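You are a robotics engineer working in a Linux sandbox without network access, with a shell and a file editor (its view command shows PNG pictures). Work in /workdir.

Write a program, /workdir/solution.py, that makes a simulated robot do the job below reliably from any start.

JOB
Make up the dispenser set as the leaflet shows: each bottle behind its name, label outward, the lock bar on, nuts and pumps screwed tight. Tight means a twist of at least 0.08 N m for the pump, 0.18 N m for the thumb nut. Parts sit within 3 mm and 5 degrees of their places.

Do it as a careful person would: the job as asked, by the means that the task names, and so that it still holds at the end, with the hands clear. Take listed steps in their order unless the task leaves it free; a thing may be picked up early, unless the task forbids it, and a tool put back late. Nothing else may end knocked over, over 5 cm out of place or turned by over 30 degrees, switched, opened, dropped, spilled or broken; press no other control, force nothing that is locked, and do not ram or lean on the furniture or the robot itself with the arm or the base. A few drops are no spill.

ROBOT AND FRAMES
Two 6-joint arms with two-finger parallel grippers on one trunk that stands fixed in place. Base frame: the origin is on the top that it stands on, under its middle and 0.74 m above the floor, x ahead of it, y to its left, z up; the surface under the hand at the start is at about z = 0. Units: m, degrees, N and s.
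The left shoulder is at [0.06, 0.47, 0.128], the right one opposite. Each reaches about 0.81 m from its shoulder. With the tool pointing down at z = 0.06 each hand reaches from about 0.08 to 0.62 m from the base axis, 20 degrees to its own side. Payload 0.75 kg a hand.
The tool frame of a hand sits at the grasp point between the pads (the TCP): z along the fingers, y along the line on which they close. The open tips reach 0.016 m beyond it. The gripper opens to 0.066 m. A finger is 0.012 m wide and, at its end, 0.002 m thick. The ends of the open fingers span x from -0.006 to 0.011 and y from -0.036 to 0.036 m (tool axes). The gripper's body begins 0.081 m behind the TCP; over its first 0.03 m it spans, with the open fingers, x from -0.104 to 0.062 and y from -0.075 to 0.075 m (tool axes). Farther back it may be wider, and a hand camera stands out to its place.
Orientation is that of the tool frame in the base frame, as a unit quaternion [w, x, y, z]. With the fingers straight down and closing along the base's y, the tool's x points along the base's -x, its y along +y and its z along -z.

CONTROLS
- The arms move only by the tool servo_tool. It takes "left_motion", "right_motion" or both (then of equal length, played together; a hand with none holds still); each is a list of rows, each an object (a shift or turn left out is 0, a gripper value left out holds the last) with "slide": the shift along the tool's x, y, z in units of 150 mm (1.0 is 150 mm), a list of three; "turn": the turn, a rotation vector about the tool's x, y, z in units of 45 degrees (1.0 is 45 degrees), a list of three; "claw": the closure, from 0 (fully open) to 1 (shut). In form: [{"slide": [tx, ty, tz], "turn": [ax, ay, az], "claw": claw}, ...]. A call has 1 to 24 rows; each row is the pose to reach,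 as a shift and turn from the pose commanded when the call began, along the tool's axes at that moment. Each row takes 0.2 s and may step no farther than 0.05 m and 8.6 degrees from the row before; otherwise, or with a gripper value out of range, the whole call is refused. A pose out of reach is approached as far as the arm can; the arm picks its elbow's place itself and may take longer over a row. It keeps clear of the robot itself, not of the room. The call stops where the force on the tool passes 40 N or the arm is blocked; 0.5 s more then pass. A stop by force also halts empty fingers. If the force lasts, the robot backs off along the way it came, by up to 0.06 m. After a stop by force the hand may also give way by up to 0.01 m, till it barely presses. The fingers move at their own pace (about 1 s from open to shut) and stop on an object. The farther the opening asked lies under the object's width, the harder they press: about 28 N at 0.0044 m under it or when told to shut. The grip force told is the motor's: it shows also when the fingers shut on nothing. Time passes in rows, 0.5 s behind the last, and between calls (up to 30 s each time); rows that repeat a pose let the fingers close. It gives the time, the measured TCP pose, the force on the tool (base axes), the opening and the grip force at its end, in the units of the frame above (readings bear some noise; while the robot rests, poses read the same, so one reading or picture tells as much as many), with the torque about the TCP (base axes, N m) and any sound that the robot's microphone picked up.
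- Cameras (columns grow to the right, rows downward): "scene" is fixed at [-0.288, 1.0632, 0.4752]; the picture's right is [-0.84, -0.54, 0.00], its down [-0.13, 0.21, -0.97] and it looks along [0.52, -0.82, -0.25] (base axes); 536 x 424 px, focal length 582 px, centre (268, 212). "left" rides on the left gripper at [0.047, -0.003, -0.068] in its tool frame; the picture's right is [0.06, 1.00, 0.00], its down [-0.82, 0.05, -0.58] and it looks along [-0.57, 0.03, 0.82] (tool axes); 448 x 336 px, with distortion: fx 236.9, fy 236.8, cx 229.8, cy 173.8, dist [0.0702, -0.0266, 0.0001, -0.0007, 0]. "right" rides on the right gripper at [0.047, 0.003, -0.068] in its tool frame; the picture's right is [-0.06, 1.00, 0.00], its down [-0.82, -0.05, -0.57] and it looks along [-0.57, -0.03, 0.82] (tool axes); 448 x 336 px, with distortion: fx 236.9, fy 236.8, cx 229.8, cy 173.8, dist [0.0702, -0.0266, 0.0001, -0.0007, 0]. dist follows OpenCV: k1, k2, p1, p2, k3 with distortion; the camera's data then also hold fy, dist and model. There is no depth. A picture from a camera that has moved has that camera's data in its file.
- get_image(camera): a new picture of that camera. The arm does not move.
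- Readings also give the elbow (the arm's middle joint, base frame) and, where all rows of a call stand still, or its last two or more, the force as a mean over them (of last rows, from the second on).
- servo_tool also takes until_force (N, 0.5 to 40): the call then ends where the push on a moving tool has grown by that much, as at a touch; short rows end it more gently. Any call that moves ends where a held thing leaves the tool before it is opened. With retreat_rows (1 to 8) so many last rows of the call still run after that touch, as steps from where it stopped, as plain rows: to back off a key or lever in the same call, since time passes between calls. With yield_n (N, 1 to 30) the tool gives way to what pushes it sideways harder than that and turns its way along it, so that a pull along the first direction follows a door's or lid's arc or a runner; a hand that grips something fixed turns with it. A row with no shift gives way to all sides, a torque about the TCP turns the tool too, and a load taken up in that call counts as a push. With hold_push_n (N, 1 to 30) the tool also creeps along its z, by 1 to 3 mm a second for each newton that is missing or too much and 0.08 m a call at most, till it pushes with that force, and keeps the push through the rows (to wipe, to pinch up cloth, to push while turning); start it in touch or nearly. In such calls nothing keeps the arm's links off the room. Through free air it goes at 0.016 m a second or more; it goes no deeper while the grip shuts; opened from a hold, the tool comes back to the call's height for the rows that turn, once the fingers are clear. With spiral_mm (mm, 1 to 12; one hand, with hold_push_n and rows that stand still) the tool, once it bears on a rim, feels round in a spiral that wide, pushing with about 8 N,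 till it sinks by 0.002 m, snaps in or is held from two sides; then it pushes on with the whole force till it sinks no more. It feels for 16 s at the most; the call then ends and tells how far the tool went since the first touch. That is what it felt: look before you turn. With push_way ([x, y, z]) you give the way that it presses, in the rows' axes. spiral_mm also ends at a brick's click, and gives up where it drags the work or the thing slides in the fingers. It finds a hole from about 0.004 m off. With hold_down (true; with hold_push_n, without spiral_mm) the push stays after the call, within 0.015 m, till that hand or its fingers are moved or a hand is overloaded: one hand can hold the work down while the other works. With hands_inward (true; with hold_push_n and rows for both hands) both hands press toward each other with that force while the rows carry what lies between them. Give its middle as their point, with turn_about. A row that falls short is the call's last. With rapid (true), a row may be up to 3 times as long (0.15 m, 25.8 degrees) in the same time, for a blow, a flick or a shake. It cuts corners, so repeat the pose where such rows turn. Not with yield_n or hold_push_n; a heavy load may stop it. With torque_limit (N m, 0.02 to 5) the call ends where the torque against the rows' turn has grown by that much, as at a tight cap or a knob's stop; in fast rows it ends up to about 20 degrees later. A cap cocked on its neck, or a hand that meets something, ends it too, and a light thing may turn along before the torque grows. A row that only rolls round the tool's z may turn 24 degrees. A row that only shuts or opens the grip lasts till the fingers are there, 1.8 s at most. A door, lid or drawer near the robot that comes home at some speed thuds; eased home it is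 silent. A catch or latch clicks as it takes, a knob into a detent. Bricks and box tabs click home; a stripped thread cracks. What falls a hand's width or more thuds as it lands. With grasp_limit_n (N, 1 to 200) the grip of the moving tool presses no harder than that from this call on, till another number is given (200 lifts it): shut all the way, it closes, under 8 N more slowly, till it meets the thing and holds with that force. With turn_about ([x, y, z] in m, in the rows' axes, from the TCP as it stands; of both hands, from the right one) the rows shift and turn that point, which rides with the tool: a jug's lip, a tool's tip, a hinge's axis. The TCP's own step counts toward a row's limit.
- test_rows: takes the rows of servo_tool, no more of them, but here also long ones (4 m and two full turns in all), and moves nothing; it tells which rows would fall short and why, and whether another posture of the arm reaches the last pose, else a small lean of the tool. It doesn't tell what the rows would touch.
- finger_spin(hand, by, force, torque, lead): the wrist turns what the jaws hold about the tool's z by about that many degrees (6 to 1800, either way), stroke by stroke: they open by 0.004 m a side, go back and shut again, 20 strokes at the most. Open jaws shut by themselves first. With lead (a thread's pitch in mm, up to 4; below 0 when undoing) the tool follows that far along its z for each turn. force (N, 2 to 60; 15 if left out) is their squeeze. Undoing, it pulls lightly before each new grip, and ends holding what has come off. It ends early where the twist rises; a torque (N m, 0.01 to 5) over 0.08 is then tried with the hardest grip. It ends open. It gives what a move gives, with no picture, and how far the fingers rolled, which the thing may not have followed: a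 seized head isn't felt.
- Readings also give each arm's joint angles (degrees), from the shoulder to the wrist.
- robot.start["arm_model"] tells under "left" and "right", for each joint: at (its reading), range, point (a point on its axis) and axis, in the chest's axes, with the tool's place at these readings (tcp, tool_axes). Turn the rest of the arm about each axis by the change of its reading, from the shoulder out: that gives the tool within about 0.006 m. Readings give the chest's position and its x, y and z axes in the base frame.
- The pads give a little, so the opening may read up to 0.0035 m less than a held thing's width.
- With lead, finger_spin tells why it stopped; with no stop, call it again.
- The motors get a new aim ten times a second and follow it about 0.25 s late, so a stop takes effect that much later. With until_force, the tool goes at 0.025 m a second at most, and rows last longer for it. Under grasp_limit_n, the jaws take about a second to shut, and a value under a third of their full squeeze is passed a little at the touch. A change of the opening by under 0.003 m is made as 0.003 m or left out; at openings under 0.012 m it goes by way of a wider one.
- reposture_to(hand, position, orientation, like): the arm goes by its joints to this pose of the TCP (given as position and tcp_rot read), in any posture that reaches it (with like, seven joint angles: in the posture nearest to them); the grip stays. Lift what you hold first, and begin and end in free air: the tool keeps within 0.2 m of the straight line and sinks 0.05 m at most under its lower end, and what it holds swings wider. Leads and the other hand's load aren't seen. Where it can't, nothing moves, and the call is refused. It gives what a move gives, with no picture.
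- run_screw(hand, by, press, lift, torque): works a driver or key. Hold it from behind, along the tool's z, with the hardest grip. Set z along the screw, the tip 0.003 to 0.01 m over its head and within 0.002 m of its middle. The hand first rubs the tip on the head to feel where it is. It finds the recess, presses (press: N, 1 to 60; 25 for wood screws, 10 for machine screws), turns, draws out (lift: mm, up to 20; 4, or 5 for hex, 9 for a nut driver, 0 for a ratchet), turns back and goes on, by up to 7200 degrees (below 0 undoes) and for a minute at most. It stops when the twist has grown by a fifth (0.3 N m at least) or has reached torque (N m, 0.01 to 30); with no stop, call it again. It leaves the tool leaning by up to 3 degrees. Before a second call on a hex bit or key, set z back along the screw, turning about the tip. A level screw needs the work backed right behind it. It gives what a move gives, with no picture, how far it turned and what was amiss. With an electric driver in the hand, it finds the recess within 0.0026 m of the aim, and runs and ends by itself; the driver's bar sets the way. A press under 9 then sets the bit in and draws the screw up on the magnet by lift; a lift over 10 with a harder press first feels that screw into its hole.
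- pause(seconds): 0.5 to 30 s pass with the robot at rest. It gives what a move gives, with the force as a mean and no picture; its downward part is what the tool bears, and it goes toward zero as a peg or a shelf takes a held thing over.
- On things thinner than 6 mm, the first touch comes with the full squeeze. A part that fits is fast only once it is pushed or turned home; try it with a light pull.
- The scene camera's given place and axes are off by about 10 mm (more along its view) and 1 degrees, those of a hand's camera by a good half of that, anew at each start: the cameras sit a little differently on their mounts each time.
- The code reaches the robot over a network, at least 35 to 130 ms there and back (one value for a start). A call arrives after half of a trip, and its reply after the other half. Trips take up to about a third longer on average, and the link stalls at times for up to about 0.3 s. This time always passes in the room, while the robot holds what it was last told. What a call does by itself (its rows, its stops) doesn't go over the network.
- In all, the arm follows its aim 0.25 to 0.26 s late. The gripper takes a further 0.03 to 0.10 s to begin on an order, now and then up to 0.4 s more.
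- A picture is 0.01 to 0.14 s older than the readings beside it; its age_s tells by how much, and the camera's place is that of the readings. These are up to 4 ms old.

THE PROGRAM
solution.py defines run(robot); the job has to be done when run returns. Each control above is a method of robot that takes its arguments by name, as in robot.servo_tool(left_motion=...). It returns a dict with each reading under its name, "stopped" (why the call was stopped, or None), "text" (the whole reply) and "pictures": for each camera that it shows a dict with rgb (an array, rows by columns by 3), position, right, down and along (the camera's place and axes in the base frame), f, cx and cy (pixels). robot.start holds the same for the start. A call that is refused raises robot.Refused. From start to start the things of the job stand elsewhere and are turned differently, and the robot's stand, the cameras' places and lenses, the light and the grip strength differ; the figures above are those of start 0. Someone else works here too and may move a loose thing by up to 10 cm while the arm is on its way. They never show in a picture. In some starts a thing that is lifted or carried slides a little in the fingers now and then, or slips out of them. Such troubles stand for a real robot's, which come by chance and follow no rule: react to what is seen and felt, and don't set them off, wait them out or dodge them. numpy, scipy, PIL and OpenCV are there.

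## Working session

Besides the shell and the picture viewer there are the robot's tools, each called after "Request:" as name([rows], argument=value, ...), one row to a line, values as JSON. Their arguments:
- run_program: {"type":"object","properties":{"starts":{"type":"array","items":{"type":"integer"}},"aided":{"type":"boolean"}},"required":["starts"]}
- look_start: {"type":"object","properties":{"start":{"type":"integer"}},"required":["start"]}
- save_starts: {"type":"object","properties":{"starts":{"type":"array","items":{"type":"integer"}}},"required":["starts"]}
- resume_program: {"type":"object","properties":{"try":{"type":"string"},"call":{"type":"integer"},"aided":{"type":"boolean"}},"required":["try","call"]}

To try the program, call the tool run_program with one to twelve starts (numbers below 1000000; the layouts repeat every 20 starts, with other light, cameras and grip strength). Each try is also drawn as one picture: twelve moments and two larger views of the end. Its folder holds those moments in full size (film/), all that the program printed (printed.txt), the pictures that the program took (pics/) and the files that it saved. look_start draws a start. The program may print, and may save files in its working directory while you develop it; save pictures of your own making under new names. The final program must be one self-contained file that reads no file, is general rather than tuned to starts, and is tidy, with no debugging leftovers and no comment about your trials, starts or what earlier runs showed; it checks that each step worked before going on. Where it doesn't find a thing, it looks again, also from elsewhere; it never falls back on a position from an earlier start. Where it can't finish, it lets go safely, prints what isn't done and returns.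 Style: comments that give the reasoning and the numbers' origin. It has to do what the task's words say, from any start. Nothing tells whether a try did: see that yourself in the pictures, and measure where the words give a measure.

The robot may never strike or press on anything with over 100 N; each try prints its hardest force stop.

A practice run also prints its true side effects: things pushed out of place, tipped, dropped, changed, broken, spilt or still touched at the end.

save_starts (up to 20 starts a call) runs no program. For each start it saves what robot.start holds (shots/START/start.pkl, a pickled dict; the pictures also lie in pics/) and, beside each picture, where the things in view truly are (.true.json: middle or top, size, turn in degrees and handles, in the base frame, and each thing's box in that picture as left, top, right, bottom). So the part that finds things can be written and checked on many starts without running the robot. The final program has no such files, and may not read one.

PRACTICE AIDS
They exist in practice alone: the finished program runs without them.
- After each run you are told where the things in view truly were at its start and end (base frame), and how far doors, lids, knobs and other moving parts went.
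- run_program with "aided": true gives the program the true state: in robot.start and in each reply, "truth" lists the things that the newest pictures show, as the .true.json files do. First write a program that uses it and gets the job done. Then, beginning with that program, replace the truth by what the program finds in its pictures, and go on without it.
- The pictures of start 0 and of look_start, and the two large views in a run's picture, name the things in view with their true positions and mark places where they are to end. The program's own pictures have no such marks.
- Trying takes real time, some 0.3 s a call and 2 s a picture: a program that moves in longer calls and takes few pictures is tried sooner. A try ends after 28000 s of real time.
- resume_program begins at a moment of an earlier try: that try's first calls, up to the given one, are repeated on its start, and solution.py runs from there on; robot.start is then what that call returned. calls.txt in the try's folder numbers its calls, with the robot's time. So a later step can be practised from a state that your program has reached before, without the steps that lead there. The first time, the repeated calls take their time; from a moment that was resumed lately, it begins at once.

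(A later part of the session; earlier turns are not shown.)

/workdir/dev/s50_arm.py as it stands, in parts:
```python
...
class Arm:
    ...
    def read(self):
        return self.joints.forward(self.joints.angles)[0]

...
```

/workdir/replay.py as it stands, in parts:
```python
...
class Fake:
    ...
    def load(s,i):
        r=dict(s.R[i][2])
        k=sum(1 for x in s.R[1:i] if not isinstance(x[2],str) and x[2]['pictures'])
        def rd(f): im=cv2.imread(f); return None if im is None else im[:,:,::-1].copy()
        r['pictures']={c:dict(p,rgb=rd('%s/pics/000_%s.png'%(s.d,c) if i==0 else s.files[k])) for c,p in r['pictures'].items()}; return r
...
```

```bash
cd /workdir; cat dev/s60_scene.py dev/s70_moves.py dev/s80_stand.py
```

```text
# ---------------------------------------------------------------- looking

# The fingers leave the upper half of a hand's picture free. This ray (tool axes)
# goes through the middle of that half.
EYE = mm(47, 0, -68)
SIGHT = np.array([-np.sin(17 * DEG), 0, np.cos(17 * DEG)])
DRAWS = np.random.default_rng(0).standard_normal((1500, 6))
DRAWS[0] = 0


class Rest:
    """A way in which a part can lie: its pose with its middle over the origin, the turn
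    after which it looks the same, and how sure its height (mm) and tilt (degrees) are."""

    def __init__(self, at, period, height=2.5, tilt=0.5):
        self.at, self.period = at, period
        back = adjoint(inverse(pose(turn=six(at)[3:])))
        self.spread = back @ spread_of((20, 20, height), (tilt, tilt, 20)) @ back.T


def standing(kind, z, height=2.5):
    return Rest(pose((0, 0, z)), kind.period, height)


class Scene:
    """The arms and the parts, and the means to find the parts in pictures."""

    def __init__(self, robot):
        self.belief = belief = Belief()
        self.left, self.right = self.arms = [Arm(robot, side, belief) for side in ("left", "right")]
        self.stand = Thing(belief, "stand", STAND, None)
        self.bottles = [Thing(belief, name + " bottle", BOTTLE, colour) for name, colour in
                        (("shampoo", "green"), ("conditioner", "white"), ("body wash", "orange"))]
        self.bar = Thing(belief, "lock bar", BAR, "red wood")
        self.nuts = [Thing(belief, "thumb nut", NUT, "brass") for _ in range(2)]
        self.pumps = [Thing(belief, "pump", PUMP, "black") for _ in range(3)]
        self.things = [self.stand, *self.bottles, self.bar, *self.nuts, *self.pumps]
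        note("scene", scene=self)  #DEV

    def find_camera(self, view):
        """Find how the camera sits on the hand from the outline of the fingers."""
        arm, masked = view.arm, view.free
        view.free, view.maps = view.whole, {}
        expected, spread, _ = self.belief.between(arm.camera, arm.fingers)
        shape, steps = fingers(arm.opening), np.arange(-16, 17, 2) * MM
        starts = view.search(shape, [(expected, list(itertools.product(steps, repeat=3)))], best=4)
        fit = max((view.fit(shape, at, spread, 10, expected) for at in starts), key=lambda f: f.match)
        view.free, view.maps = masked, {}
        note("fit", view=view, name="fingers", shape=shape, fit=fit, ok=fit.match > 0.6)  #DEV
        if fit.match > 0.6:
            self.belief.learn(arm.camera, arm.fingers, fit)
        return fit.match > 0.6

    def screens(self, thing):
        """The other parts, as what may hide this one (in its frame)."""
        back = inverse(thing.pose)
        return [Group([other.kind.shape], back @ other.pose, shows=False)
                for other in self.things if other.known and other is not thing]

    def judge(self, view, thing, starts, reach, colour=None):
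        """Fit the thing from each of these poses. Returns the best fit, rated from 0 to 1
        by its edges, how far it lies from what was expected, and its colour if asked."""
        expected, spread, _ = self.belief.between(view.arm.camera, thing)
        screens = Group(self.screens(thing) + [Mark(np.empty((0, 9)))])
        loose = thing.parent is view.arm.hand or tilt_of(thing.pose) > 30 * DEG
        shape = Group([thing.kind.whole if loose else thing.kind.shape, screens])
        fits = [view.fit(shape, at, spread, reach, expected) for at in starts]
        for fit in fits:
            off = six(inverse(expected) @ fit.at)
            fit.surprise = off @ np.linalg.solve(spread, off)
            fit.rating = fit.match * fit.count / (fit.count + 4) / (1 + (fit.surprise / 50) ** 2)
            if colour:
                heart = thing.kind.heart
                heart = heart[~screens.hides(inverse(fit.at)[:3, 3], heart)]
                fit.share, count = view.share(colour, carry(fit.at, heart))
                # A label covers up to half of a bottle.
                fit.rating *= min(1, fit.share / 0.55) if count > 2 else 0.8
            fit.shape = shape  #DEV
        return max(fits, key=lambda fit: fit.rating)

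    def refit(self, view, thing):
        """The best fit of the thing among the poses that it is likely to have."""
        expected, spread, _ = self.belief.between(view.arm.camera, thing)
        skin = thing.kind.shape.skin
        skin = skin[view.in_view(carry(expected, skin))[1]]
        starts = [expected]
        if len(skin) >= 10:
            # The factor is taken from the last row up, so that a turn brings its shift along.
            root = np.linalg.cholesky(spread[::-1, ::-1])[::-1, ::-1]
            skin = skin[::len(skin) // 8]
            blur = np.array([view.project(carry(expected @ unsix(root @ d), skin)) for d in DRAWS[:20]]).std(0).max()
            if blur > 2.5:      # px; the fit alone might then settle on the wrong edges
                shifts = 1.4 * DRAWS[:int(min(25 * blur ** 2, 1500)), :3] @ (expected[:3, :3] @ root[:3, :3]).T
                turned = [expected @ unsix(1.2 * root[:, 3:] @ d[3:]) for d in DRAWS[:3 if thing.kind is NUT else 16]]
                starts += view.search(thing.kind.shape, [(at, shifts) for at in turned], best=4)
        return self.judge(view, thing, starts, 10)

    def track(self, view, thing, least=0.5, fit=None):
        """Look for the thing where it should be, and learn from what is seen."""
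        fit = fit or self.refit(view, thing)
        note("fit", view=view, name=thing.name, shape=fit.shape, fit=fit, ok=fit.rating > least, thing=thing)  #DEV
        if fit.rating > least:
            self.belief.learn(view.arm.camera, thing, fit)
        return fit.rating > least

    def candidates(self, view, thing, rest, near, radius):
        """Poses in the room, within radius of near, at which the picture may show the thing."""
        kind, back = thing.kind, inverse(view.pose)
        middle = carry(rest.at, kind.middle)
        # Steps of 4 px in place, and as much at the thing's ends in turn.
        step = np.clip(4 * length(carry(back, np.r_[near[:2], middle[2]])) / view.f[0], 3 * MM, 6 * MM)
        steps = np.arange(-radius, radius, step)
        places = np.array([(near[0] + x, near[1] + y, 0) for x in steps for y in steps])
        pixels, keep = view.in_view(carry(back, places + middle))
        if thing.colour:
            mask = cv2.blur((view.coloured(thing.colour) & view.free).astype(np.float32), (17, 17)) > 0.2
            i = np.rint(pixels[keep]).astype(int)
            keep[keep] = mask[i[:, 1], i[:, 0]]
        elif len(places):   # a large part may have its middle behind a finger
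            keep[:] = True
        places = places[keep]
        reach = np.linalg.norm(carry(rest.at, kind.shape.skin)[:, :2], axis=1).max()
        yaws = np.linspace(0, rest.period, int(rest.period * reach / (2 * step)) + 1, endpoint=False)
        # The outline changes with the view, so it is worked out anew for each cell.
        cells = np.floor((places - np.r_[near[:2], 0]) / max(0.06, 2 * reach) + 0.5)
        trials = []
        for cell in np.unique(cells, axis=0):
            here = places[(cells == cell).all(1)]
            trials += [(back @ upright(*here.mean(0), yaw) @ rest.at, (here - here.mean(0)) @ back[:3, :3].T)
                       for yaw in yaws]
        return [view.pose @ at for at in view.search(kind.shape, trials, best=14)]

    def find(self, view, thing, rests, near, radius, least=0.55):
        """Look for the thing anywhere within radius of near, resting in one of these ways."""
        thing.known, best = False, (least, None, None, None)
        taken = [other.middle for other in self.things if other.known and other.kind is thing.kind]
        for rest in rests:
            for at in self.candidates(view, thing, rest, near, radius):
                thing.put(None, at, rest.spread)
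                fit = self.judge(view, thing, [inverse(view.pose) @ at], 12, thing.colour)
                middle = carry(view.pose @ fit.at, thing.kind.middle)
                if fit.rating > best[0] and all(length(middle - other) > 0.024 for other in taken):
                    best = fit.rating, fit, at, rest
        _, fit, at, rest = best
        if fit:
            thing.put(None, at, rest.spread)
            self.belief.learn(view.arm.camera, thing, fit)
            thing.known = True
        note("fit", view=view, name="find " + thing.name, shape=fit and fit.shape, fit=fit, ok=bool(fit), thing=thing)  #DEV
        return thing.known

    def clearance(self, T, opening, but=()):
        """How near a hand at T comes to the known parts, but for these."""
        back = inverse(T)
        return min([hand_clearance(carry(back @ thing.pose, thing.kind.skin), opening)
                    for thing in self.things if thing.known and thing not in but], default=1.0)


def vantage(point, heading, distance, lean=0.0):
    """The hand's pose from which its camera sees this point from so far off."""
    T = hand_pose((0, 0, 0), heading, lean)
    return shifted(T, point - carry(T, EYE + distance * SIGHT))


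# ---------------------------------------------------------------- getting about

HEADINGS = np.arange(0, 360, 15) * DEG


class Worker(Scene):
    """Moves that keep clear of the parts, and looks from where they can be seen."""

    def ceiling(self, arm):
        """The height at which the hand, with what it holds, passes 0.02 m over everything."""
        tops = [carry(t.pose, t.kind.skin)[:, 2].max() for t in self.things if t.known and t is not arm.held]
        hang = carry(arm.held.at, arm.held.kind.skin)[:, 2].max() if arm.held else 0
        return max(tops + [RACK_TOP + 0.04]) + max(hang, 16 * MM) + 0.02

    def travel(self, arm, T, opening=None):
        """Go up, across and down to T; the other arm first gets out of the way."""
        other = self.right if arm is self.left else self.left
        if other.sign * other.pose[1, 3] < 0.28:
            self.park(other)
        self.cross(arm, T, opening)

    def cross(self, arm, T, opening=None):
        height = self.ceiling(arm)
        tip = arm.held.at[:3, 3] if arm.held else (0, 0, 0)
        ends = [arm.eased(raised(end, height), tip) for end in (arm.pose, T) if end[2, 3] < height - 0.004]
        arm.go(*ends, T, opening=opening)

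    def park(self, arm):
        self.cross(arm, hand_pose((0.33, arm.sign * 0.32, max(0.24, self.ceiling(arm))), 0))

    def vantages(self, arm, point, heading, distance, lean=0.0):
        """Poses in reach and high enough from which to see a point, the best first."""
        height = self.ceiling(arm)
        for extra in (0, 12 * DEG, 24 * DEG):
            for turn in (0, 20, -20, 45, -45, 70, -70):
                T = raised(vantage(point, heading + turn * DEG, distance, lean + extra), height)
                if arm.solve(T) is not None:
                    yield T

    def look_at(self, arm, point, heading, distance, lean=0.0):
        """A picture of a point from about this heading, or None if it is out of sight."""
        for T in self.vantages(arm, point, heading, distance, lean):
            self.travel(arm, T)
            return arm.view()
        return None

    def outward(self, arm, point):
        """The heading from the arm's shoulder to a point."""
        return heading_of(point - arm.joints.shoulder)


# ---------------------------------------------------------------- the stand

ON_TOP = Rest(np.eye(4), np.pi, height=0.7, tilt=0.15)
MAST_RADIUS = 0.05      # the foot of the camera mast, at the base's origin


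class StandWork(Worker):
    def __init__(self, robot):
        super().__init__(robot)
        self.trays = np.empty((0, 3))   # points at which tray has been seen

    def calibrate(self, arm):
        """Find the camera on the hand; dark things behind the fingers can spoil a try."""
        view = arm.view(arm.robot.start["pictures"][arm.side])
        for heading in (-40, 0, -80, 40):
            if self.find_camera(view):
                return
            self.travel(arm, hand_pose((0.2, arm.sign * 0.12, 0.24), arm.sign * heading * DEG))
            view = arm.view()
        raise Trouble(f"the {arm.side} camera does not show its fingers")

    def find_stand(self, view, near):
        """Search the picture for the stand within 0.13 m of a place."""
        before, known = self.stand.pose, self.stand.known
        if not self.find(view, self.stand, [ON_TOP], near, 0.13):
            self.stand.put(None, before, ON_TOP.spread)
            self.stand.known = known
            return False
        # Its shape is the same end for end; a shift by hand does not turn it right round.
        if abs(wrap(yaw_of(self.stand.pose) - yaw_of(before))) > 90 * DEG:
            self.stand.turn(np.pi)
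        return True

    def survey_stand(self, arm, near, agreeing=2):
        """Look at the stand from several sides, till enough pictures in a row agree."""
        run = 0
        for turn, distance, lean in ((0, 0.36, 15), (-55, 0.3, 5), (45, 0.3, 15), (0, 0.27, 0),
                                     (-30, 0.42, 20), (25, 0.42, 20), (-70, 0.33, 10), (70, 0.33, 10)):
            point = self.stand.middle if run else np.r_[near[:2], DECK]
            heading = self.outward(arm, point) + arm.sign * turn * DEG
            view = self.look_at(arm, point, heading, distance, lean * DEG)
            if view is None:
                continue
            if self.stand.known and self.track(view, self.stand):
                run += 1
                self.note_trays(view)
                if run >= agreeing:
                    return
            else:
                run = int(self.find_stand(view, point))
        raise Trouble("the stand was not found")

    def note_trays(self, view):
        blue = cv2.erode((view.coloured("blue") & view.free).astype(np.uint8), np.ones((5, 5), np.uint8))
        rays = view.ray(4 * np.argwhere(blue[::4, ::4])[:, ::-1]) @ view.arm.camera.pose[:3, :3].T
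        eye, rays = view.arm.camera.pose[:3, 3], rays[rays[:, 2] < -0.5]
        points = eye + rays * (0.01 - eye[2]) / rays[:, 2:]
        self.trays = np.vstack([self.trays, points[(np.abs(points[:, 1]) < 0.2) & (points[:, 0] < 0.45)]])

    def spare_reach(self, at):
        """By how much the arms can do the job with upright hands on a stand at this pose.
        The left one brings the nuts to the posts, the right one the pumps to the pockets."""
        return -max(arm.overreach(hand_pose(carry(at, (s * x, 0, 0.165)), 0))
                    for arm, x in ((self.left, POST), (self.right, PITCH)) for s in (-1, 1))

    def berth(self):
        """The best pose for the stand: in both arms' reach, clear of mast and trays."""
        def gap(at, points):
            local = np.abs(carry(inverse(at), points)[:, :2]) - mm(137, 40)
            return np.min(local.max(1), initial=1.0)

        def merit(at):
            # A tray may be brushed, and a few blue specks are not a tray.
            rooms = gap(at, np.zeros((1, 3))) - MAST_RADIUS - 0.005, gap(at, self.trays) + 0.005
            return min(self.spare_reach(at), max(min(rooms), 0.004)) + 0.1 * min(*rooms, 0.03)

        return max((upright(x, y, 0, yaw * DEG) for x in np.arange(0.2, 0.25, 0.005)
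                    for y in np.arange(-0.01, 0.06, 0.005) for yaw in range(-10, 21, 5)), key=merit)

    def bring_stand(self):
        """The arms' reaches overlap only in a strip before the mast, so the stand is
        drawn there by its posts: it is too heavy to lift."""
        goal = self.berth()
        note("berth", goal=goal, spare=self.spare_reach(goal))  #DEV
        for _ in range(7):
            at = self.stand.pose
            if self.spare_reach(at) > 0.003:
                return
            # The nearer post leads and the other trails; that one is then swung into line.
            ends = sorted((-POST, POST), key=lambda x: length(carry(at, (x, 0, 0)) - carry(goal, (-POST, 0, 0))))
            ways = [carry(goal, (to, 0, 0)) - carry(at, (x, 0, 0)) for x, to in zip(ends, (-POST, POST))]
            k = int(length(ways[0]) < 0.03 and length(ways[1]) > length(ways[0]))
            try:
                self.drag(ends[k], carry(goal, ((-POST, POST)[k], 0, 0)))
            except Trouble as trouble:
                note("trouble", text=str(trouble))  #DEV
                self.let_go()
                self.survey_stand(self.left, self.stand.middle)
        raise Trouble("the stand could not be brought within reach")

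    def drag(self, end, to):
        """Take the post at this end low down, and draw it to a place."""
        stand = self.stand

        def grip(point, heading, height=0.066):     # the stud then ends 0.019 m under the palm
            return hand_pose((*point[:2], height), heading) @ pose(-PADS)

        post = carry(stand.pose, (end, 0, 0))
        arm = min(self.arms, key=lambda arm: max(arm.overreach(grip(p, 0)) for p in (post, to)))
        inward = heading_of(stand.middle - post)
        headings = [h for h in sorted(HEADINGS, key=lambda h: abs(wrap(h - inward)))
                    if all(arm.solve(grip(p, h + d * DEG)) is not None for p in (post, to) for d in (-15, 15))]
        if not headings:
            raise Trouble("the stand is out of reach")
        heading = headings[0]
        self.travel(arm, arm.eased(grip(post, heading, self.ceiling(arm))), GAPE)
        if not self.track(arm.view(), stand):
            raise Trouble("the stand is no longer where it was seen")
        post = carry(stand.pose, (end, 0, 0))
        arm.go(arm.eased(grip(post, heading, 0.15)), grip(post, heading, 0.075), pace=0.02)
        arm.settle(grip(post, heading), 2.5 * MM)
        arm.set_fingers(0)
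        if not 7 * MM < arm.opening < 14 * MM:
            raise Trouble("the fingers missed the post")
        try:
            # The arm gives some 0.03 m under the drag, so it is sent on by what is missing.
            aim = to
            for _ in range(4):
                arm.go(arm.eased(grip(aim, heading)), pace=0.012)
                missing = (to - carry(arm.pose, PADS)) * (1, 1, 0)
                if length(missing) < 4 * MM or length(aim + missing - to) > 0.06:
                    break
                aim = aim + 0.9 * missing
        finally:
            self.let_go()
            # The other end has followed the post about as a trailer would.
            now, far = carry(arm.pose, PADS) * (1, 1, 0), carry(stand.pose, (-end, 0, 0))
            for s in np.linspace(0, 1, 20):
                hitch = post + s * (now - post)
                far = hitch + 2 * POST * unit(far - hitch)
            stand.put(None, upright(*(now + far) / 2, heading_of((now - far) * end)),
                      spread_of((8, 20, 0.7), (0.15, 0.15, 7)))
            note("dragged", at=stand.pose)  #DEV
        self.survey_stand(arm, stand.middle, 1)

    def let_go(self):
        for arm in self.arms:
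            if arm.opening < GAPE - 5 * MM:
                arm.relax()
                arm.set_fingers(GAPE)
```

```bash
cd /workdir; cat dev/s84_hands.py dev/s86_bottles.py dev/t2.py dev/devlog.py; cat tmp/vm.py; cat replay.py
```

```text
# ---------------------------------------------------------------- taking and carrying

def grip_at(x, z, heading, lean=0.0):
    """A hand's pose, in a part's frame, with the point between its pads at x, 0, z."""
    return hand_pose((x, 0, z), heading, lean) @ pose(-PADS)


class Handling(StandWork):
    def sweep(self, arm, place):
        """Pictures of the surroundings of a place, from one side after another."""
        for turn, distance, lean in ((55, 0.3, 15), (-45, 0.3, 10), (0, 0.27, 0), (90, 0.3, 20),
                                     (-90, 0.3, 20), (20, 0.4, 15)):
            heading = self.outward(arm, place) + arm.sign * turn * DEG
            view = self.look_at(arm, np.r_[place[:2], 0.05], heading, distance, lean * DEG)
            if view is not None:
                yield view

    def sight(self, view, thing, place, radius):
        """See the thing where it was, or else search the picture for it."""
        return thing.known and self.track(view, thing) or self.find(view, thing, RESTS[thing.kind], place, radius)

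    def choose_grip(self, arm, thing, grips, goal, opening):
        """The first of these grips that is in reach and clear both where the thing is and at its goal."""
        for grip in grips:
            ends = [arm.eased(at @ grip, grip_tip) for at in (thing.pose, goal) for grip_tip in [inverse(grip)[:3, 3]]]
            # The roll keeps 6 degrees in hand for the corrections to come.
            if all(arm.solve(T @ pose(turn=(0, 0, d * DEG))) is not None for T in ends for d in (-6, 0, 6)) \
                    and self.clearance(ends[0], opening, but=[thing]) > 2 * MM:
                return grip
        raise Trouble(f"there is no way to take the {thing.name}")

    def pick(self, arm, thing, grip, width, opening=GAPE, within=2 * MM):
        """Take the thing with the hand at grip in its frame, looking twice on the way down."""
        self.travel(arm, arm.eased(raised(thing.pose @ grip, self.ceiling(arm))), opening)
        for height in (0.03, 0):
            if not self.track(arm.view(), thing):
                raise Trouble(f"the {thing.name} is no longer where it was seen")
            arm.go(shifted(thing.pose @ grip, height * UP), pace=0.02)
        arm.settle(thing.pose @ grip, within)
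        arm.set_fingers(0)
        note("gripped", opening=arm.opening, squeeze=arm.squeeze)  #DEV
        if not width - 4.5 * MM < arm.opening < width + 2 * MM:
            raise Trouble(f"the fingers missed the {thing.name}")
        # The fingers centre the thing between them.
        at = thing.seen_from(arm.hand)
        at[1, 3] = inverse(grip)[1, 3]
        thing.put(arm.hand, at, 0)
        arm.held, arm.grasp = thing, arm.opening
        self.allow_slide(arm, (1.5, 0.5, 1.5), (1.5, 1.5, 2))

    def allow_slide(self, arm, shift, turn):
        """The held thing may have moved by so much (mm, degrees; tool axes) between the pads."""
        back = adjoint(inverse(arm.held.at) @ pose(PADS + mm(0, 0, 14)))
        arm.held.loosen(back @ spread_of(shift, turn) @ back.T)

    def check_hold(self, arm):
        """A picture, from which is learnt how the thing sits in the hand by now."""
        thing, view = arm.held, arm.view()
        if arm.opening < arm.grasp - 4 * MM:
            raise Trouble(f"the {thing.name} has slipped out of the fingers")
        self.allow_slide(arm, (0.2, 0.1, 0.3), 0.2)
        fit, steady = self.refit(view, thing), self.belief.cov.copy()
        self.allow_slide(arm, (3, 0.3, 4), (0.7, 6, 1.5))
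        slid = self.refit(view, thing)
        note("hold", steady=fit.rating, slid=slid.rating)  #DEV
        if slid.rating > fit.rating + 0.04:
            fit = slid
        else:
            self.belief.cov = steady
        self.track(view, thing, 0.35, fit)
        return view

    def hand_for(self, arm, goal, height=0.0):
        """The hand's pose that puts what it holds so high over a pose on the stand."""
        T = self.stand.pose @ shifted(goal, height * UP) @ inverse(arm.held.at)
        return arm.eased(T, arm.held.at[:3, 3])

    def measure(self, arm, goal):
        """Look, and tell how far the held thing is from a pose on the stand (stand axes)."""
        if not self.track(self.check_hold(arm), self.stand):
            raise Trouble("the stand is no longer where it was seen")
        off = arm.held.seen_from(self.stand)[:3, 3] - goal[:3, 3]
        note("measure", off=off * 1000, turn=six(arm.held.seen_from(self.stand) @ inverse(goal))[3:] / DEG)  #DEV
        return off

    def enter(self, arm, goal, rim, bevel):
        """Get the held thing past a rim that lies so far over its goal. It will not slide
        on the flat, but off a bevel it does when stirred. So it is set down, and lifted
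        again with a better aim unless it has landed within the bevel's width."""
        # On touching, the soft arm splays outward by about 1 mm.
        splay = unit((self.stand.pose @ goal)[:2, 3] - arm.joints.shoulder[:2])
        allowance = -1 * MM * splay @ self.stand.pose[:2, :3]
        for attempt in range(10):
            aim = shifted(goal, allowance * (1, 1, 0))
            arm.go(self.hand_for(arm, aim, rim + 5 * MM), pace=0.008)
            self.measure(arm, goal)
            arm.settle(self.hand_for(arm, aim, rim + 4 * MM), 1 * MM, arm.held.at[None, :3, 3], 5)
            arm.go(self.hand_for(arm, aim, rim - 5 * MM), pace=0.002)
            off = landing = self.measure(arm, goal)
            if off[2] > rim - 4 * MM and np.abs(off[:2]).max() < bevel:
                arm.stir((6 * MM, 3 * MM), 6 * MM)
                off = self.measure(arm, goal)
            if off[2] < rim - 4 * MM and np.abs(off[:2]).max() < 2.5 * MM:
                return
            allowance = np.clip(allowance - 0.6 * landing, -4 * MM, 4 * MM)
        raise Trouble(f"the {arm.held.name} does not go in")

    def release(self, arm, opening, spread):
        """Let go of what stands on the stand by now, and go straight up."""
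        thing = arm.held
        arm.relax()
        arm.set_fingers(opening)
        thing.attach(self.stand, spread)
        arm.held = None
        arm.go(arm.eased(raised(arm.pose, self.ceiling(arm))), pace=0.02)


# ---------------------------------------------------------------- names and bottles

NAME_PLATE = np.array(list(itertools.product(range(-24, 25, 3), (-40,), (14, 17, 20, 23, 26)))) * MM
LABEL = np.array([[(x, -24, z) for x in range(-13, 14, 2)] for z in range(42, 76)]) * MM
RESTS = {BOTTLE: [standing(BOTTLE, TRAY_FLOOR - 2 * MM)]}


class BottleWork(Handling):
    def read_names(self):
        """Find the side that bears the names. Each name's plate has its bottle's colour."""
        stand = self.stand
        for lean, arm in itertools.product((25, 35, 15), self.arms):
            view = self.look_at(arm, stand.middle, -arm.sign * 90 * DEG, 0.25, lean * DEG)
            if view is None or not self.track(view, stand):
                continue
            if arm.camera.seen_from(stand)[1, 3] > 0:
                stand.turn(np.pi)
            # The top's glow tints this face, so the plates are compared with the wood
            # beside them: green is about 0.15 less red, orange 0.25 more.
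            at = stand.seen_from(arm.camera)
            *plates, wood = [view.redness(carry(at, NAME_PLATE + (x, 0, 0))) for x in (-PITCH, 0, PITCH, 0.11)]
            note("names", plates=np.array(plates) - wood)  #DEV
            green, orange = np.argmin(plates), np.argmax(plates)
            if plates[green] < wood - 0.06 and plates[orange] > wood + 0.08:
                for bottle, k in zip(self.bottles, (green, 3 - green - orange, orange)):
                    bottle.goal = pose(((k - 1) * PITCH, 0, POCKET_FLOOR))
                return
        raise Trouble("the names on the stand were not found")

    def lettering(self, view, bottle):
        """For each face in sight, by its turn from the front: how much darker the line
        of the name (0.058 m up) is than the blank lines over and under it."""
        at, screens, found = bottle.seen_from(view.arm.camera), Group(self.screens(bottle)), {}
        eye = inverse(at)[:3, 3]
        for turn in np.arange(4) * np.pi / 2:
            face = upright(0, 0, 0, turn)
            points = carry(face, LABEL)
            pixels, shown = view.in_view(carry(at, points))
            shown &= ~screens.hides(eye, points.reshape(-1, 3)).reshape(shown.shape)
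            columns = shown.all(0)
            if unit(eye - points.mean((0, 1))) @ face[:3, 1] > -0.12 or columns.mean() < 0.5:
                continue
            lines = cv2.remap(view.tones[..., 0].copy(), pixels.astype(np.float32), None, cv2.INTER_LINEAR)
            lines = np.convolve(lines[:, columns].mean(1), np.ones(3) / 3, "valid")
            found[turn] = max(1 - lines[k] / min(lines[:k].max(), lines[k:].max()) for k in range(10, 22))
        note("lettering", name=bottle.name, faces={round(t / DEG): round(float(v), 3) for t, v in found.items()})  #DEV
        return found

    def find_label(self, view, bottle):
        """Take the face on which the picture shows the label for the bottle's front."""
        faces = self.lettering(view, bottle)
        if max(faces.values(), default=0) < 0.07:
            return False
        bottle.turn(max(faces, key=faces.get))
        return True

    def locate_bottle(self, bottle):
        place = bottle.middle if bottle.known else np.array([0.36, 0.33, 0])
        for view in self.sweep(self.left, place):
            for other in self.bottles:
                if other is not bottle and not other.known:
                    self.sight(view, other, place, 0.2)
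            if self.sight(view, bottle, place, 0.2) and self.find_label(view, bottle):
                return
        raise Trouble(f"the {bottle.name} was not found")

    def set_bottle(self, bottle):
        arm, goal = self.left, bottle.goal
        self.locate_bottle(bottle)
        # The tips go 0.018 m under the shoulder, no more, so as to fit between two bottles.
        # Looking across the stand, the camera sees it on both sides of the bottle.
        grips = [grip_at(0, BOTTLE_SHOULDER - 2 * MM, h * DEG) for h in (90, -90, 0, 180)]
        self.pick(arm, bottle, self.choose_grip(arm, bottle, grips, self.stand.pose @ goal, GAPE), 48 * MM)
        arm.go(shifted(arm.pose, 0.03 * UP))
        self.check_hold(arm)
        self.travel(arm, self.hand_for(arm, goal, self.ceiling(arm) - BOTTLE_SHOULDER - POCKET_FLOOR))
        self.measure(arm, goal)
        self.enter(arm, goal, DECK - POCKET_FLOOR, 2.2 * MM)
        arm.go(self.hand_for(arm, goal, -4 * MM), pace=0.004)
        for _ in range(3):
            if self.measure(arm, goal)[2] < 2.5 * MM:
                break
            arm.stir((3 * MM, 2 * MM), 4 * MM)
        self.release(arm, 55 * MM, spread_of((1, 1, 3), 1))
        view = arm.view()
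        self.track(view, self.stand)
        self.track(view, bottle)
        note("bottle", at=bottle.seen_from(self.stand))  #DEV
def run(robot):
    job = BottleWork(robot)
    for arm in job.arms: job.calibrate(arm)
    job.survey_stand(job.left, np.array([0.37, 0.03, 0]), 3)
    job.survey_stand(job.right, job.stand.middle, 3)
    job.bring_stand()
    job.read_names()
    for b in job.bottles:
        job.set_bottle(b)
    for view in job.sweep(job.left, job.stand.middle):
        job.track(view,job.stand)
        for b in job.bottles:
            job.track(view,b); job.lettering(view,b); note('bottle',at=b.seen_from(job.stand))


# ================================================================ DEV ONLY
import pickle, time, os
class _Dev:
    views=[]; log=[]; scene=None; calls=0; replies=[]; truth={}; lines=[]
def _f(v,k=1): return '['+' '.join('%.1f'%(x*k) for x in np.ravel(v))+']'
def _p(T): return '%s yaw %.1f tilt %.1f'%(_f(T[:3,3],1000),yaw_of(T)/DEG,min(tilt_of(T),np.pi-tilt_of(T))/DEG)
def say(*a): _Dev.lines.append('%3d '%_Dev.calls+' '.join(str(x) for x in a))
def _flush(view):
    if getattr(view,'drawn',None) is None: return
    s=2; im=cv2.resize(((view.rgb[:,:,::-1]/255.)**.7*255).astype(np.uint8),None,fx=s,fy=s,interpolation=cv2.INTER_CUBIC)
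    for i,(px,col,text) in enumerate(view.drawn):
        for p in px: cv2.circle(im,tuple(np.rint(((p+.5)*s-.5)*16).astype(int)),18,col,-1,cv2.LINE_AA,4)
        cv2.putText(im,text,(4,im.shape[0]-8-24*i),0,.7,col,2)
    cv2.putText(im,str(view.call)+' '+view.arm.side,(4,24),0,.8,(0,255,255),2)
    cv2.imwrite('v%03d.jpg'%view.call,im,[1,88])
def note(what,**k):
    if what=='scene': _Dev.scene=k['scene']
    elif what=='view':
        for v in _Dev.views: _flush(v)
        v=k['view']; v.drawn=[]; v.call=_Dev.calls or (0 if v.arm.side=='left' else 999); _Dev.views=[v]
    elif what=='fit':
        v,f=k['view'],k['fit']
        if f is None: say('  ',k['name'],'NOT FOUND'); v.drawn.append(([],(0,0,255),k['name']+' none')); return
        free=v.free
        if k['name']=='fingers': v.free=v.whole
        px=v.visible_edges(k['shape'],f.at)[1]; v.free=free
        text='%s r%.2f m%.2f n%d c%.2f s%.0f'%(k['name'],getattr(f,'rating',f.match),f.match,f.count,getattr(f,'share',0),getattr(f,'surprise',0))
        v.drawn.append((px,((0,255,0),(255,255,0),(255,0,255))[len(v.drawn)%3] if k['ok'] else (0,0,255),text))
        t=k.get('thing'); extra=''
        if t is not None:
            extra=_p(v.pose@f.at) if t.parent is None or t.parent not in (v.arm.hand,) else 'in hand '+_f(six(DOWN@v.arm.camera.at@f.at)/[MM,MM,MM,DEG,DEG,DEG])
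        say('  ',v.arm.side[0],'OK ' if k['ok'] else 'BAD',text,extra)
        _Dev.log.append(dict(call=v.call,name=k['name'],side=v.arm.side,at=f.at,info=f.info,ok=k['ok'],angles=v.arm.joints.angles.copy(),opening=v.arm.opening,mount=v.arm.camera.at.copy(),match=f.match,
            held=v.arm.held.name if v.arm.held else None,zeros=v.arm.joints.zeros.copy(),world=None if t is None else t.pose,inhand=t is not None and t.parent is v.arm.hand,placed=t is not None and t.parent is _Dev.scene.stand))
    elif what=='go':
        d=k['at'][:3,3]-k['T'][:3,3]; r=_Dev.replies[-1][2]
        say(k['side'][0],'go',_f(k['T'][:3,3],1000),'hd %.0f lean %.0f'%(heading_of(-k['T'][:3,0])/DEG,180-tilt_of(k['T'])/DEG),'off',_f(d,1000),_f(six(k['at']@inverse(k['T']))[3:]/DEG),'F',_f(r[k['side']+'_wrist_force']),'lag',_f((k['arm'].aim-k['arm'].joints.angles)/DEG),'mv',_f((k['arm'].joints.angles-k['before'])/DEG),k['stopped'] or '')
    else: say(what,{a:(_p(b) if getattr(b,'shape',0)==(4,4) else np.round(b,4).tolist() if isinstance(b,(np.ndarray,float)) else b) for a,b in k.items()})
class _Recorder:
    def __init__(s,robot): s._r=robot; s.start=robot.start; s.Refused=robot.Refused; _Dev.replies.append(('start',{},s._strip(robot.start)))
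    def _strip(s,r):
        r=dict(r); r['pictures']={c:{a:b for a,b in p.items() if a!='rgb'} for c,p in (r.get('pictures') or {}).items()}; return r
    def __getattr__(s,name):
        def call(**k):
            _Dev.calls+=1
            try: r=getattr(s._r,name)(**k)
            except s.Refused as e:
                _Dev.replies.append((name,k,str(e))); say('REFUSED',name,str(e)[:300]); raise
            _Dev.replies.append((name,k,s._strip(r)))
            if name not in('get_image',) and (name!='servo_tool' or len(k)>1 or r['stopped']):
                t=r['text']; own=[l for l in t.split('\n') if not l.startswith(('left_','right_','chest','time_s','left joints','right joints'))]
                say('CALL',name,{a:b for a,b in k.items() if 'motion' not in a},'t',r.get('time_s'),' | '.join(own)[:600])
            return r
        return call
_run=run
def run(robot):
    t0=time.time()
    try: _run(_Recorder(robot))
    except BaseException:
        import traceback; say(traceback.format_exc()); raise
    finally:
        for v in _Dev.views: _flush(v)
        if _Dev.scene:
            for a in _Dev.scene.arms: say(a.side,'zeros',_f(a.joints.zeros/DEG),'mount',_f((a.camera.at-a.told_mount)[:3,3],1000),'sag',_f(a.sag/DEG))
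            for t in _Dev.scene.things:
                if t.known: say(t.name,_p(t.pose))
        say('real',round(time.time()-t0),'cpu',round(time.process_time()))
        open('dev.txt','w').write('\n'.join(_Dev.lines)+'\n'); pickle.dump(dict(replies=_Dev.replies,log=_Dev.log),open('log.pkl','wb'))
"""vm.py DIR cols scale [calls... | a-b]"""
import sys,glob,cv2,numpy as np,os
d=sys.argv[1]; fs=sorted(glob.glob(d+'/v*.jpg')); n=lambda f:int(os.path.basename(f)[1:-4])
if len(sys.argv)>4:
    sel=[]
    for a in sys.argv[4:]:
        lo,hi=(a.split('-')*2)[:2]; sel+=[f for f in fs if int(lo)<=n(f)<=int(hi)]
    fs=sel
cols=int(sys.argv[2]); s=float(sys.argv[3])
ims=[cv2.resize(cv2.imread(f),(int(448*s),int(336*s)),interpolation=cv2.INTER_AREA) for f in fs]
while len(ims)%cols: ims.append(ims[0]*0)
cv2.imwrite('/workdir/tmp/m.png',np.vstack([np.hstack(ims[i:i+cols]) for i in range(0,len(ims),cols)]))
"""python3 replay.py RUN_DIR : runs solution.py against the recorded replies (in tmp/replay)."""
import sys,os,io,pickle,glob,shutil,numpy as np,cv2
class Done(BaseException): pass
class Fake:
    class Refused(Exception): pass
    hook=None
    def __init__(s,d):
        s.d=d; s.R=pickle.load(open(d+'/log.pkl','rb'))['replies']; s.i=0
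        s.files=sorted((f for f in glob.glob(s.d+'/pics/*.png') if not os.path.basename(f).startswith('000_')),key=lambda f:int(os.path.basename(f).split('_')[0]))
        s.files=s.files[len(s.files)-sum(1 for x in s.R[1:] if not isinstance(x[2],str) and x[2]['pictures']):]
        s.start=s.load(0)
    def load(s,i):
        r=dict(s.R[i][2])
        k=sum(1 for x in s.R[1:i] if not isinstance(x[2],str) and x[2]['pictures'])
        def rd(f): im=cv2.imread(f); return None if im is None else im[:,:,::-1].copy()
        r['pictures']={c:dict(p,rgb=rd('%s/pics/000_%s.png'%(s.d,c) if i==0 else s.files[k])) for c,p in r['pictures'].items()}; return r
    def __getattr__(s,name):
        def call(**k):
            s.i+=1
            if s.hook: s.hook()
            if s.i>=len(s.R) or s.R[s.i][0]!=name: print('diverged at',s.i,name); raise Done()
            if isinstance(s.R[s.i][2],str): raise s.Refused(s.R[s.i][2])
            return s.load(s.i)
        return call
def play(d,src,out,hook=None):
    shutil.rmtree(out,ignore_errors=True); os.makedirs(out); here=os.getcwd(); os.chdir(out)
    g={'__name__':'sol'}; exec(compile(open(src).read(),src,'exec'),g); f=Fake(d)
    if hook: f.hook=lambda: hook(g)
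    try: g['run'](f)
    except Done: pass
    finally: os.chdir(here)
def state_at(d,n):
    buf=io.BytesIO()
    def hook(g):
        if g['_Dev'].calls<n: return
        names={id(v):k for k,v in g.items() if isinstance(v,g['Kind']) or isinstance(v,type) and v.__module__=='sol'}
        class P(pickle.Pickler):
            def persistent_id(s,o): return 'robot' if isinstance(o,g['_Recorder']) else 'none' if isinstance(o,g['View']) else names.get(id(o))
        P(buf).dump(g['_Dev'].scene); raise Done()
    play(d,d+'/solution.py','/workdir/tmp/replay_state',hook); assert buf.tell(); return buf.getvalue()
if __name__=='__main__':
    play(os.path.abspath(sys.argv[1]),'/workdir/solution.py','/workdir/tmp/replay'+(sys.argv[2] if len(sys.argv)>2 else ''))
```

```bash
cd /workdir; ls runs | tail -8; ls runs/017_start9 | head -30; ls runs/017_start9/film; tail -30 runs/017_start9/dev.txt | cut -c1-200; cat start0/pics/000_scene.true.json 2>/dev/null | head -c 300; ls shots | head -30
```

```text
012_start9
013_start9
014_start9
015_start9
016_start9
017_start1
017_start19
017_start9
calls.txt
dev.txt
film
film.png
log.pkl
pics
printed.txt
solution.py
v000.jpg
v003.jpg
v005.jpg
v007.jpg
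v010.jpg
v012.jpg
v014.jpg
v017.jpg
v028.jpg
v030.jpg
v032.jpg
v034.jpg
v036.jpg
v043.jpg
v045.jpg
v047.jpg
v052.jpg
v054.jpg
v060.jpg
v062.jpg
v064.jpg
v068.jpg
00_0s.png
01_14s.png
02_32s.png
03_46s.png
04_60s.png
05_81s.png
06_95s.png
07_118s.png
08_139s.png
09_158s.png
10_187s.png
11_208s.png
133 bottle {'at': '[65.4 -0.4 11.3] yaw -0.7 tilt 0.5'}
134 l go [308.7 68.6 241.8] hd -141 lean 20 off [-0.8 1.5 -0.1] [0.5 -0.2 -0.1] F [-3.5 2.6 -0.4] lag [-0.2 -0.2 -0.7 0.5 -0.3 -0.5] mv [-42.3 -0.9 0.0 40.0 -0.2 -175.6] 
135    l OK  stand r0.70 m0.71 n282 c0.00 s3 [220.4 -1.6 0.1] yaw -169.9 tilt 0.6
135    l OK  shampoo bottle r0.65 m0.68 n104 c0.00 s4 [285.7 8.9 12.4] yaw -169.7 tilt 0.9
135 lettering {'name': 'shampoo bottle', 'faces': {0: 0.307, 270: 0.003}}
135 bottle {'at': '[-66.6 1.1 11.7] yaw 0.2 tilt 0.5'}
135    l OK  conditioner bottle r0.74 m0.78 n77 c0.00 s0 [220.1 -1.3 12.0] yaw -170.1 tilt 0.8
135 lettering {'name': 'conditioner bottle', 'faces': {0: 0.214}}
135 bottle {'at': '[-0.3 -0.3 11.7] yaw -0.2 tilt 0.7'}
135    l OK  body wash bottle r0.64 m0.68 n62 c0.00 s0 [155.4 -12.8 11.2] yaw -170.6 tilt 0.6
135 lettering {'name': 'body wash bottle', 'faces': {0: 0.165}}
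135 bottle {'at': '[65.4 -0.4 11.4] yaw -0.7 tilt 0.5'}
136 l go [127.2 113.8 335.7] hd -51 lean 15 off [0.4 -2.0 -9.0] [1.3 0.3 -0.0] F [1.7 -5.3 2.8] lag [0.2 -1.1 -0.5 -0.3 0.2 0.4] mv [33.4 -26.8 18.8 -27.9 -3.0 118.3] 
137    l OK  stand r0.81 m0.82 n306 c0.00 s0 [220.4 -1.3 0.2] yaw -169.8 tilt 0.3
137    l OK  shampoo bottle r0.56 m0.60 n56 c0.00 s0 [286.1 9.5 12.1] yaw -169.6 tilt 0.6
137 lettering {'name': 'shampoo bottle', 'faces': {0: 0.284, 90: 0.032}}
137 bottle {'at': '[-66.6 1.1 11.6] yaw 0.2 tilt 0.5'}
137    l OK  conditioner bottle r0.68 m0.73 n63 c0.00 s0 [220.5 -1.0 11.8] yaw -170.0 tilt 0.8
137 lettering {'name': 'conditioner bottle', 'faces': {0: 0.256, 90: -0.001}}
137 bottle {'at': '[-0.3 -0.3 11.7] yaw -0.2 tilt 0.7'}
137    l OK  body wash bottle r0.58 m0.62 n67 c0.00 s0 [156.1 -12.6 11.0] yaw -170.4 tilt 0.7
137 lettering {'name': 'body wash bottle', 'faces': {0: 0.282}}
137 bottle {'at': '[65.4 -0.4 11.3] yaw -0.6 tilt 0.5'}
137 left zeros [1.9 0.3 -0.3 -4.4 -0.5 4.5] mount [5.5 -3.3 1.5] sag [0.0 0.0 -0.1 -0.0 0.1 -0.0]
137 right zeros [1.0 0.1 0.1 -2.7 0.1 1.9] mount [4.7 4.1 -6.8] sag [0.0 0.0 0.0 0.0 0.0 0.0]
137 stand [220.1 -1.5 -0.1] yaw -169.8 tilt 0.2
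137 shampoo bottle [285.8 9.2 11.7] yaw -169.6 tilt 0.6
137 conditioner bottle [220.2 -1.1 11.6] yaw -170.0 tilt 0.7
137 body wash bottle [155.6 -12.7 11.0] yaw -170.4 tilt 0.6
137 real 134 cpu 24
0
1
10
11
12
13
14
15
16
17
18
19
2
3
4
5
6
7
8
9
```

View /workdir/start0/pics/000_scene.png

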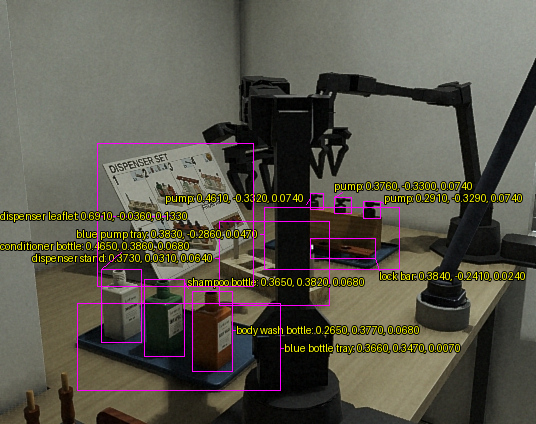

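View /workdir/runs/017_start9/film.png

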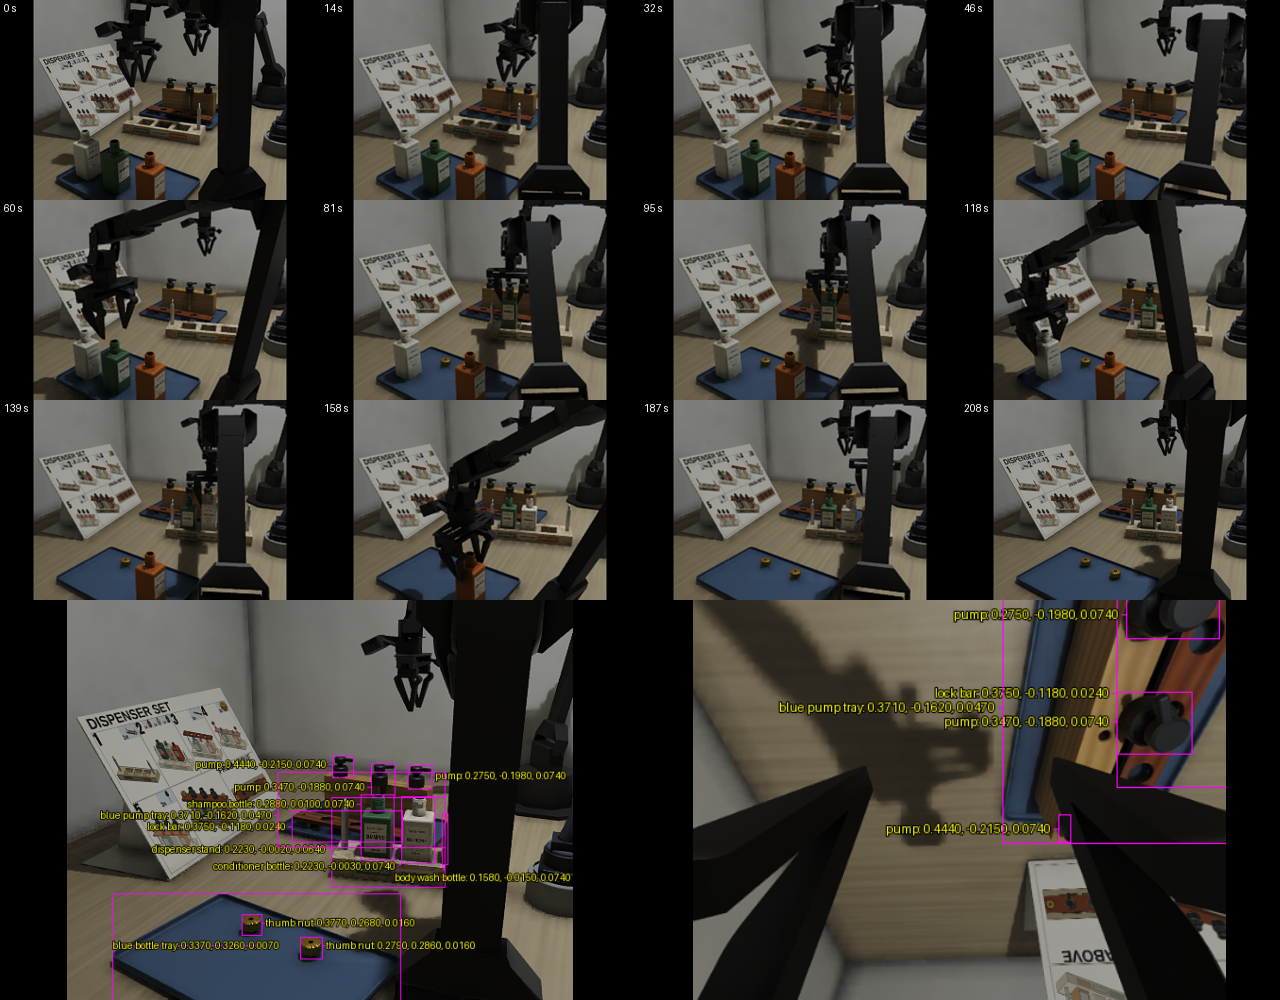

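```bash
cd /workdir; python3 - <<'E'
import json,glob
for s in range(20):
    seen={}
    for f in sorted(glob.glob(f'shots/{s}/pics/*.true.json')):
        d=json.load(open(f))
        things=d if isinstance(d,list) else d.get('things',d)
        for t in things:
            if t['name'] in('lock bar','thumb nut','blue pump tray','pump'): seen[(t['name'],tuple(t.get('middle',t.get('top'))))]=t
    print(s,' '.join('%s%s y%s'%(k[0][:4],[round(x*1000) for x in k[1]],t.get('turn')) for k,t in sorted(seen.items())))
print(things[0])
E
```

```text
Traceback (most recent call last):
  File "<stdin>", line 8, in <module>
TypeError: 'NoneType' object is not iterable
```

```bash
cd /workdir; python3 - <<'E'
import json,glob
print(open(sorted(glob.glob('shots/0/pics/*.true.json'))[0]).read()[:700])
E
```

```text
{"time_s": 0.0, "things": [{"name": "dispenser stand", "centre": [0.373, 0.031, 0.064], "size": [0.274, 0.08, 0.128], "yaw": -15.0, "tilt": 0, "foot_top_z": [0.0, 0.128], "box": [17, -4, 147, 215]}, {"name": "shampoo bottle", "centre": [0.365, 0.382, 0.068], "size": [0.048, 0.048, 0.123], "yaw": -88.0, "tilt": 0, "foot_top_z": [0.006, 0.129], "box": [343, 106, 442, 181]}, {"name": "conditioner bottle", "centre": [0.465, 0.386, 0.068], "size": [0.048, 0.048, 0.123], "yaw": -88.0, "tilt": 0, "foot_top_z": [0.006, 0.129]}, {"name": "body wash bottle", "centre": [0.265, 0.377, 0.068], "size": [0.048, 0.048, 0.123], "yaw": -88.0, "tilt": 0, "foot_top_z": [0.006, 0.129], "box": [367, 9, 469, 79]},
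```

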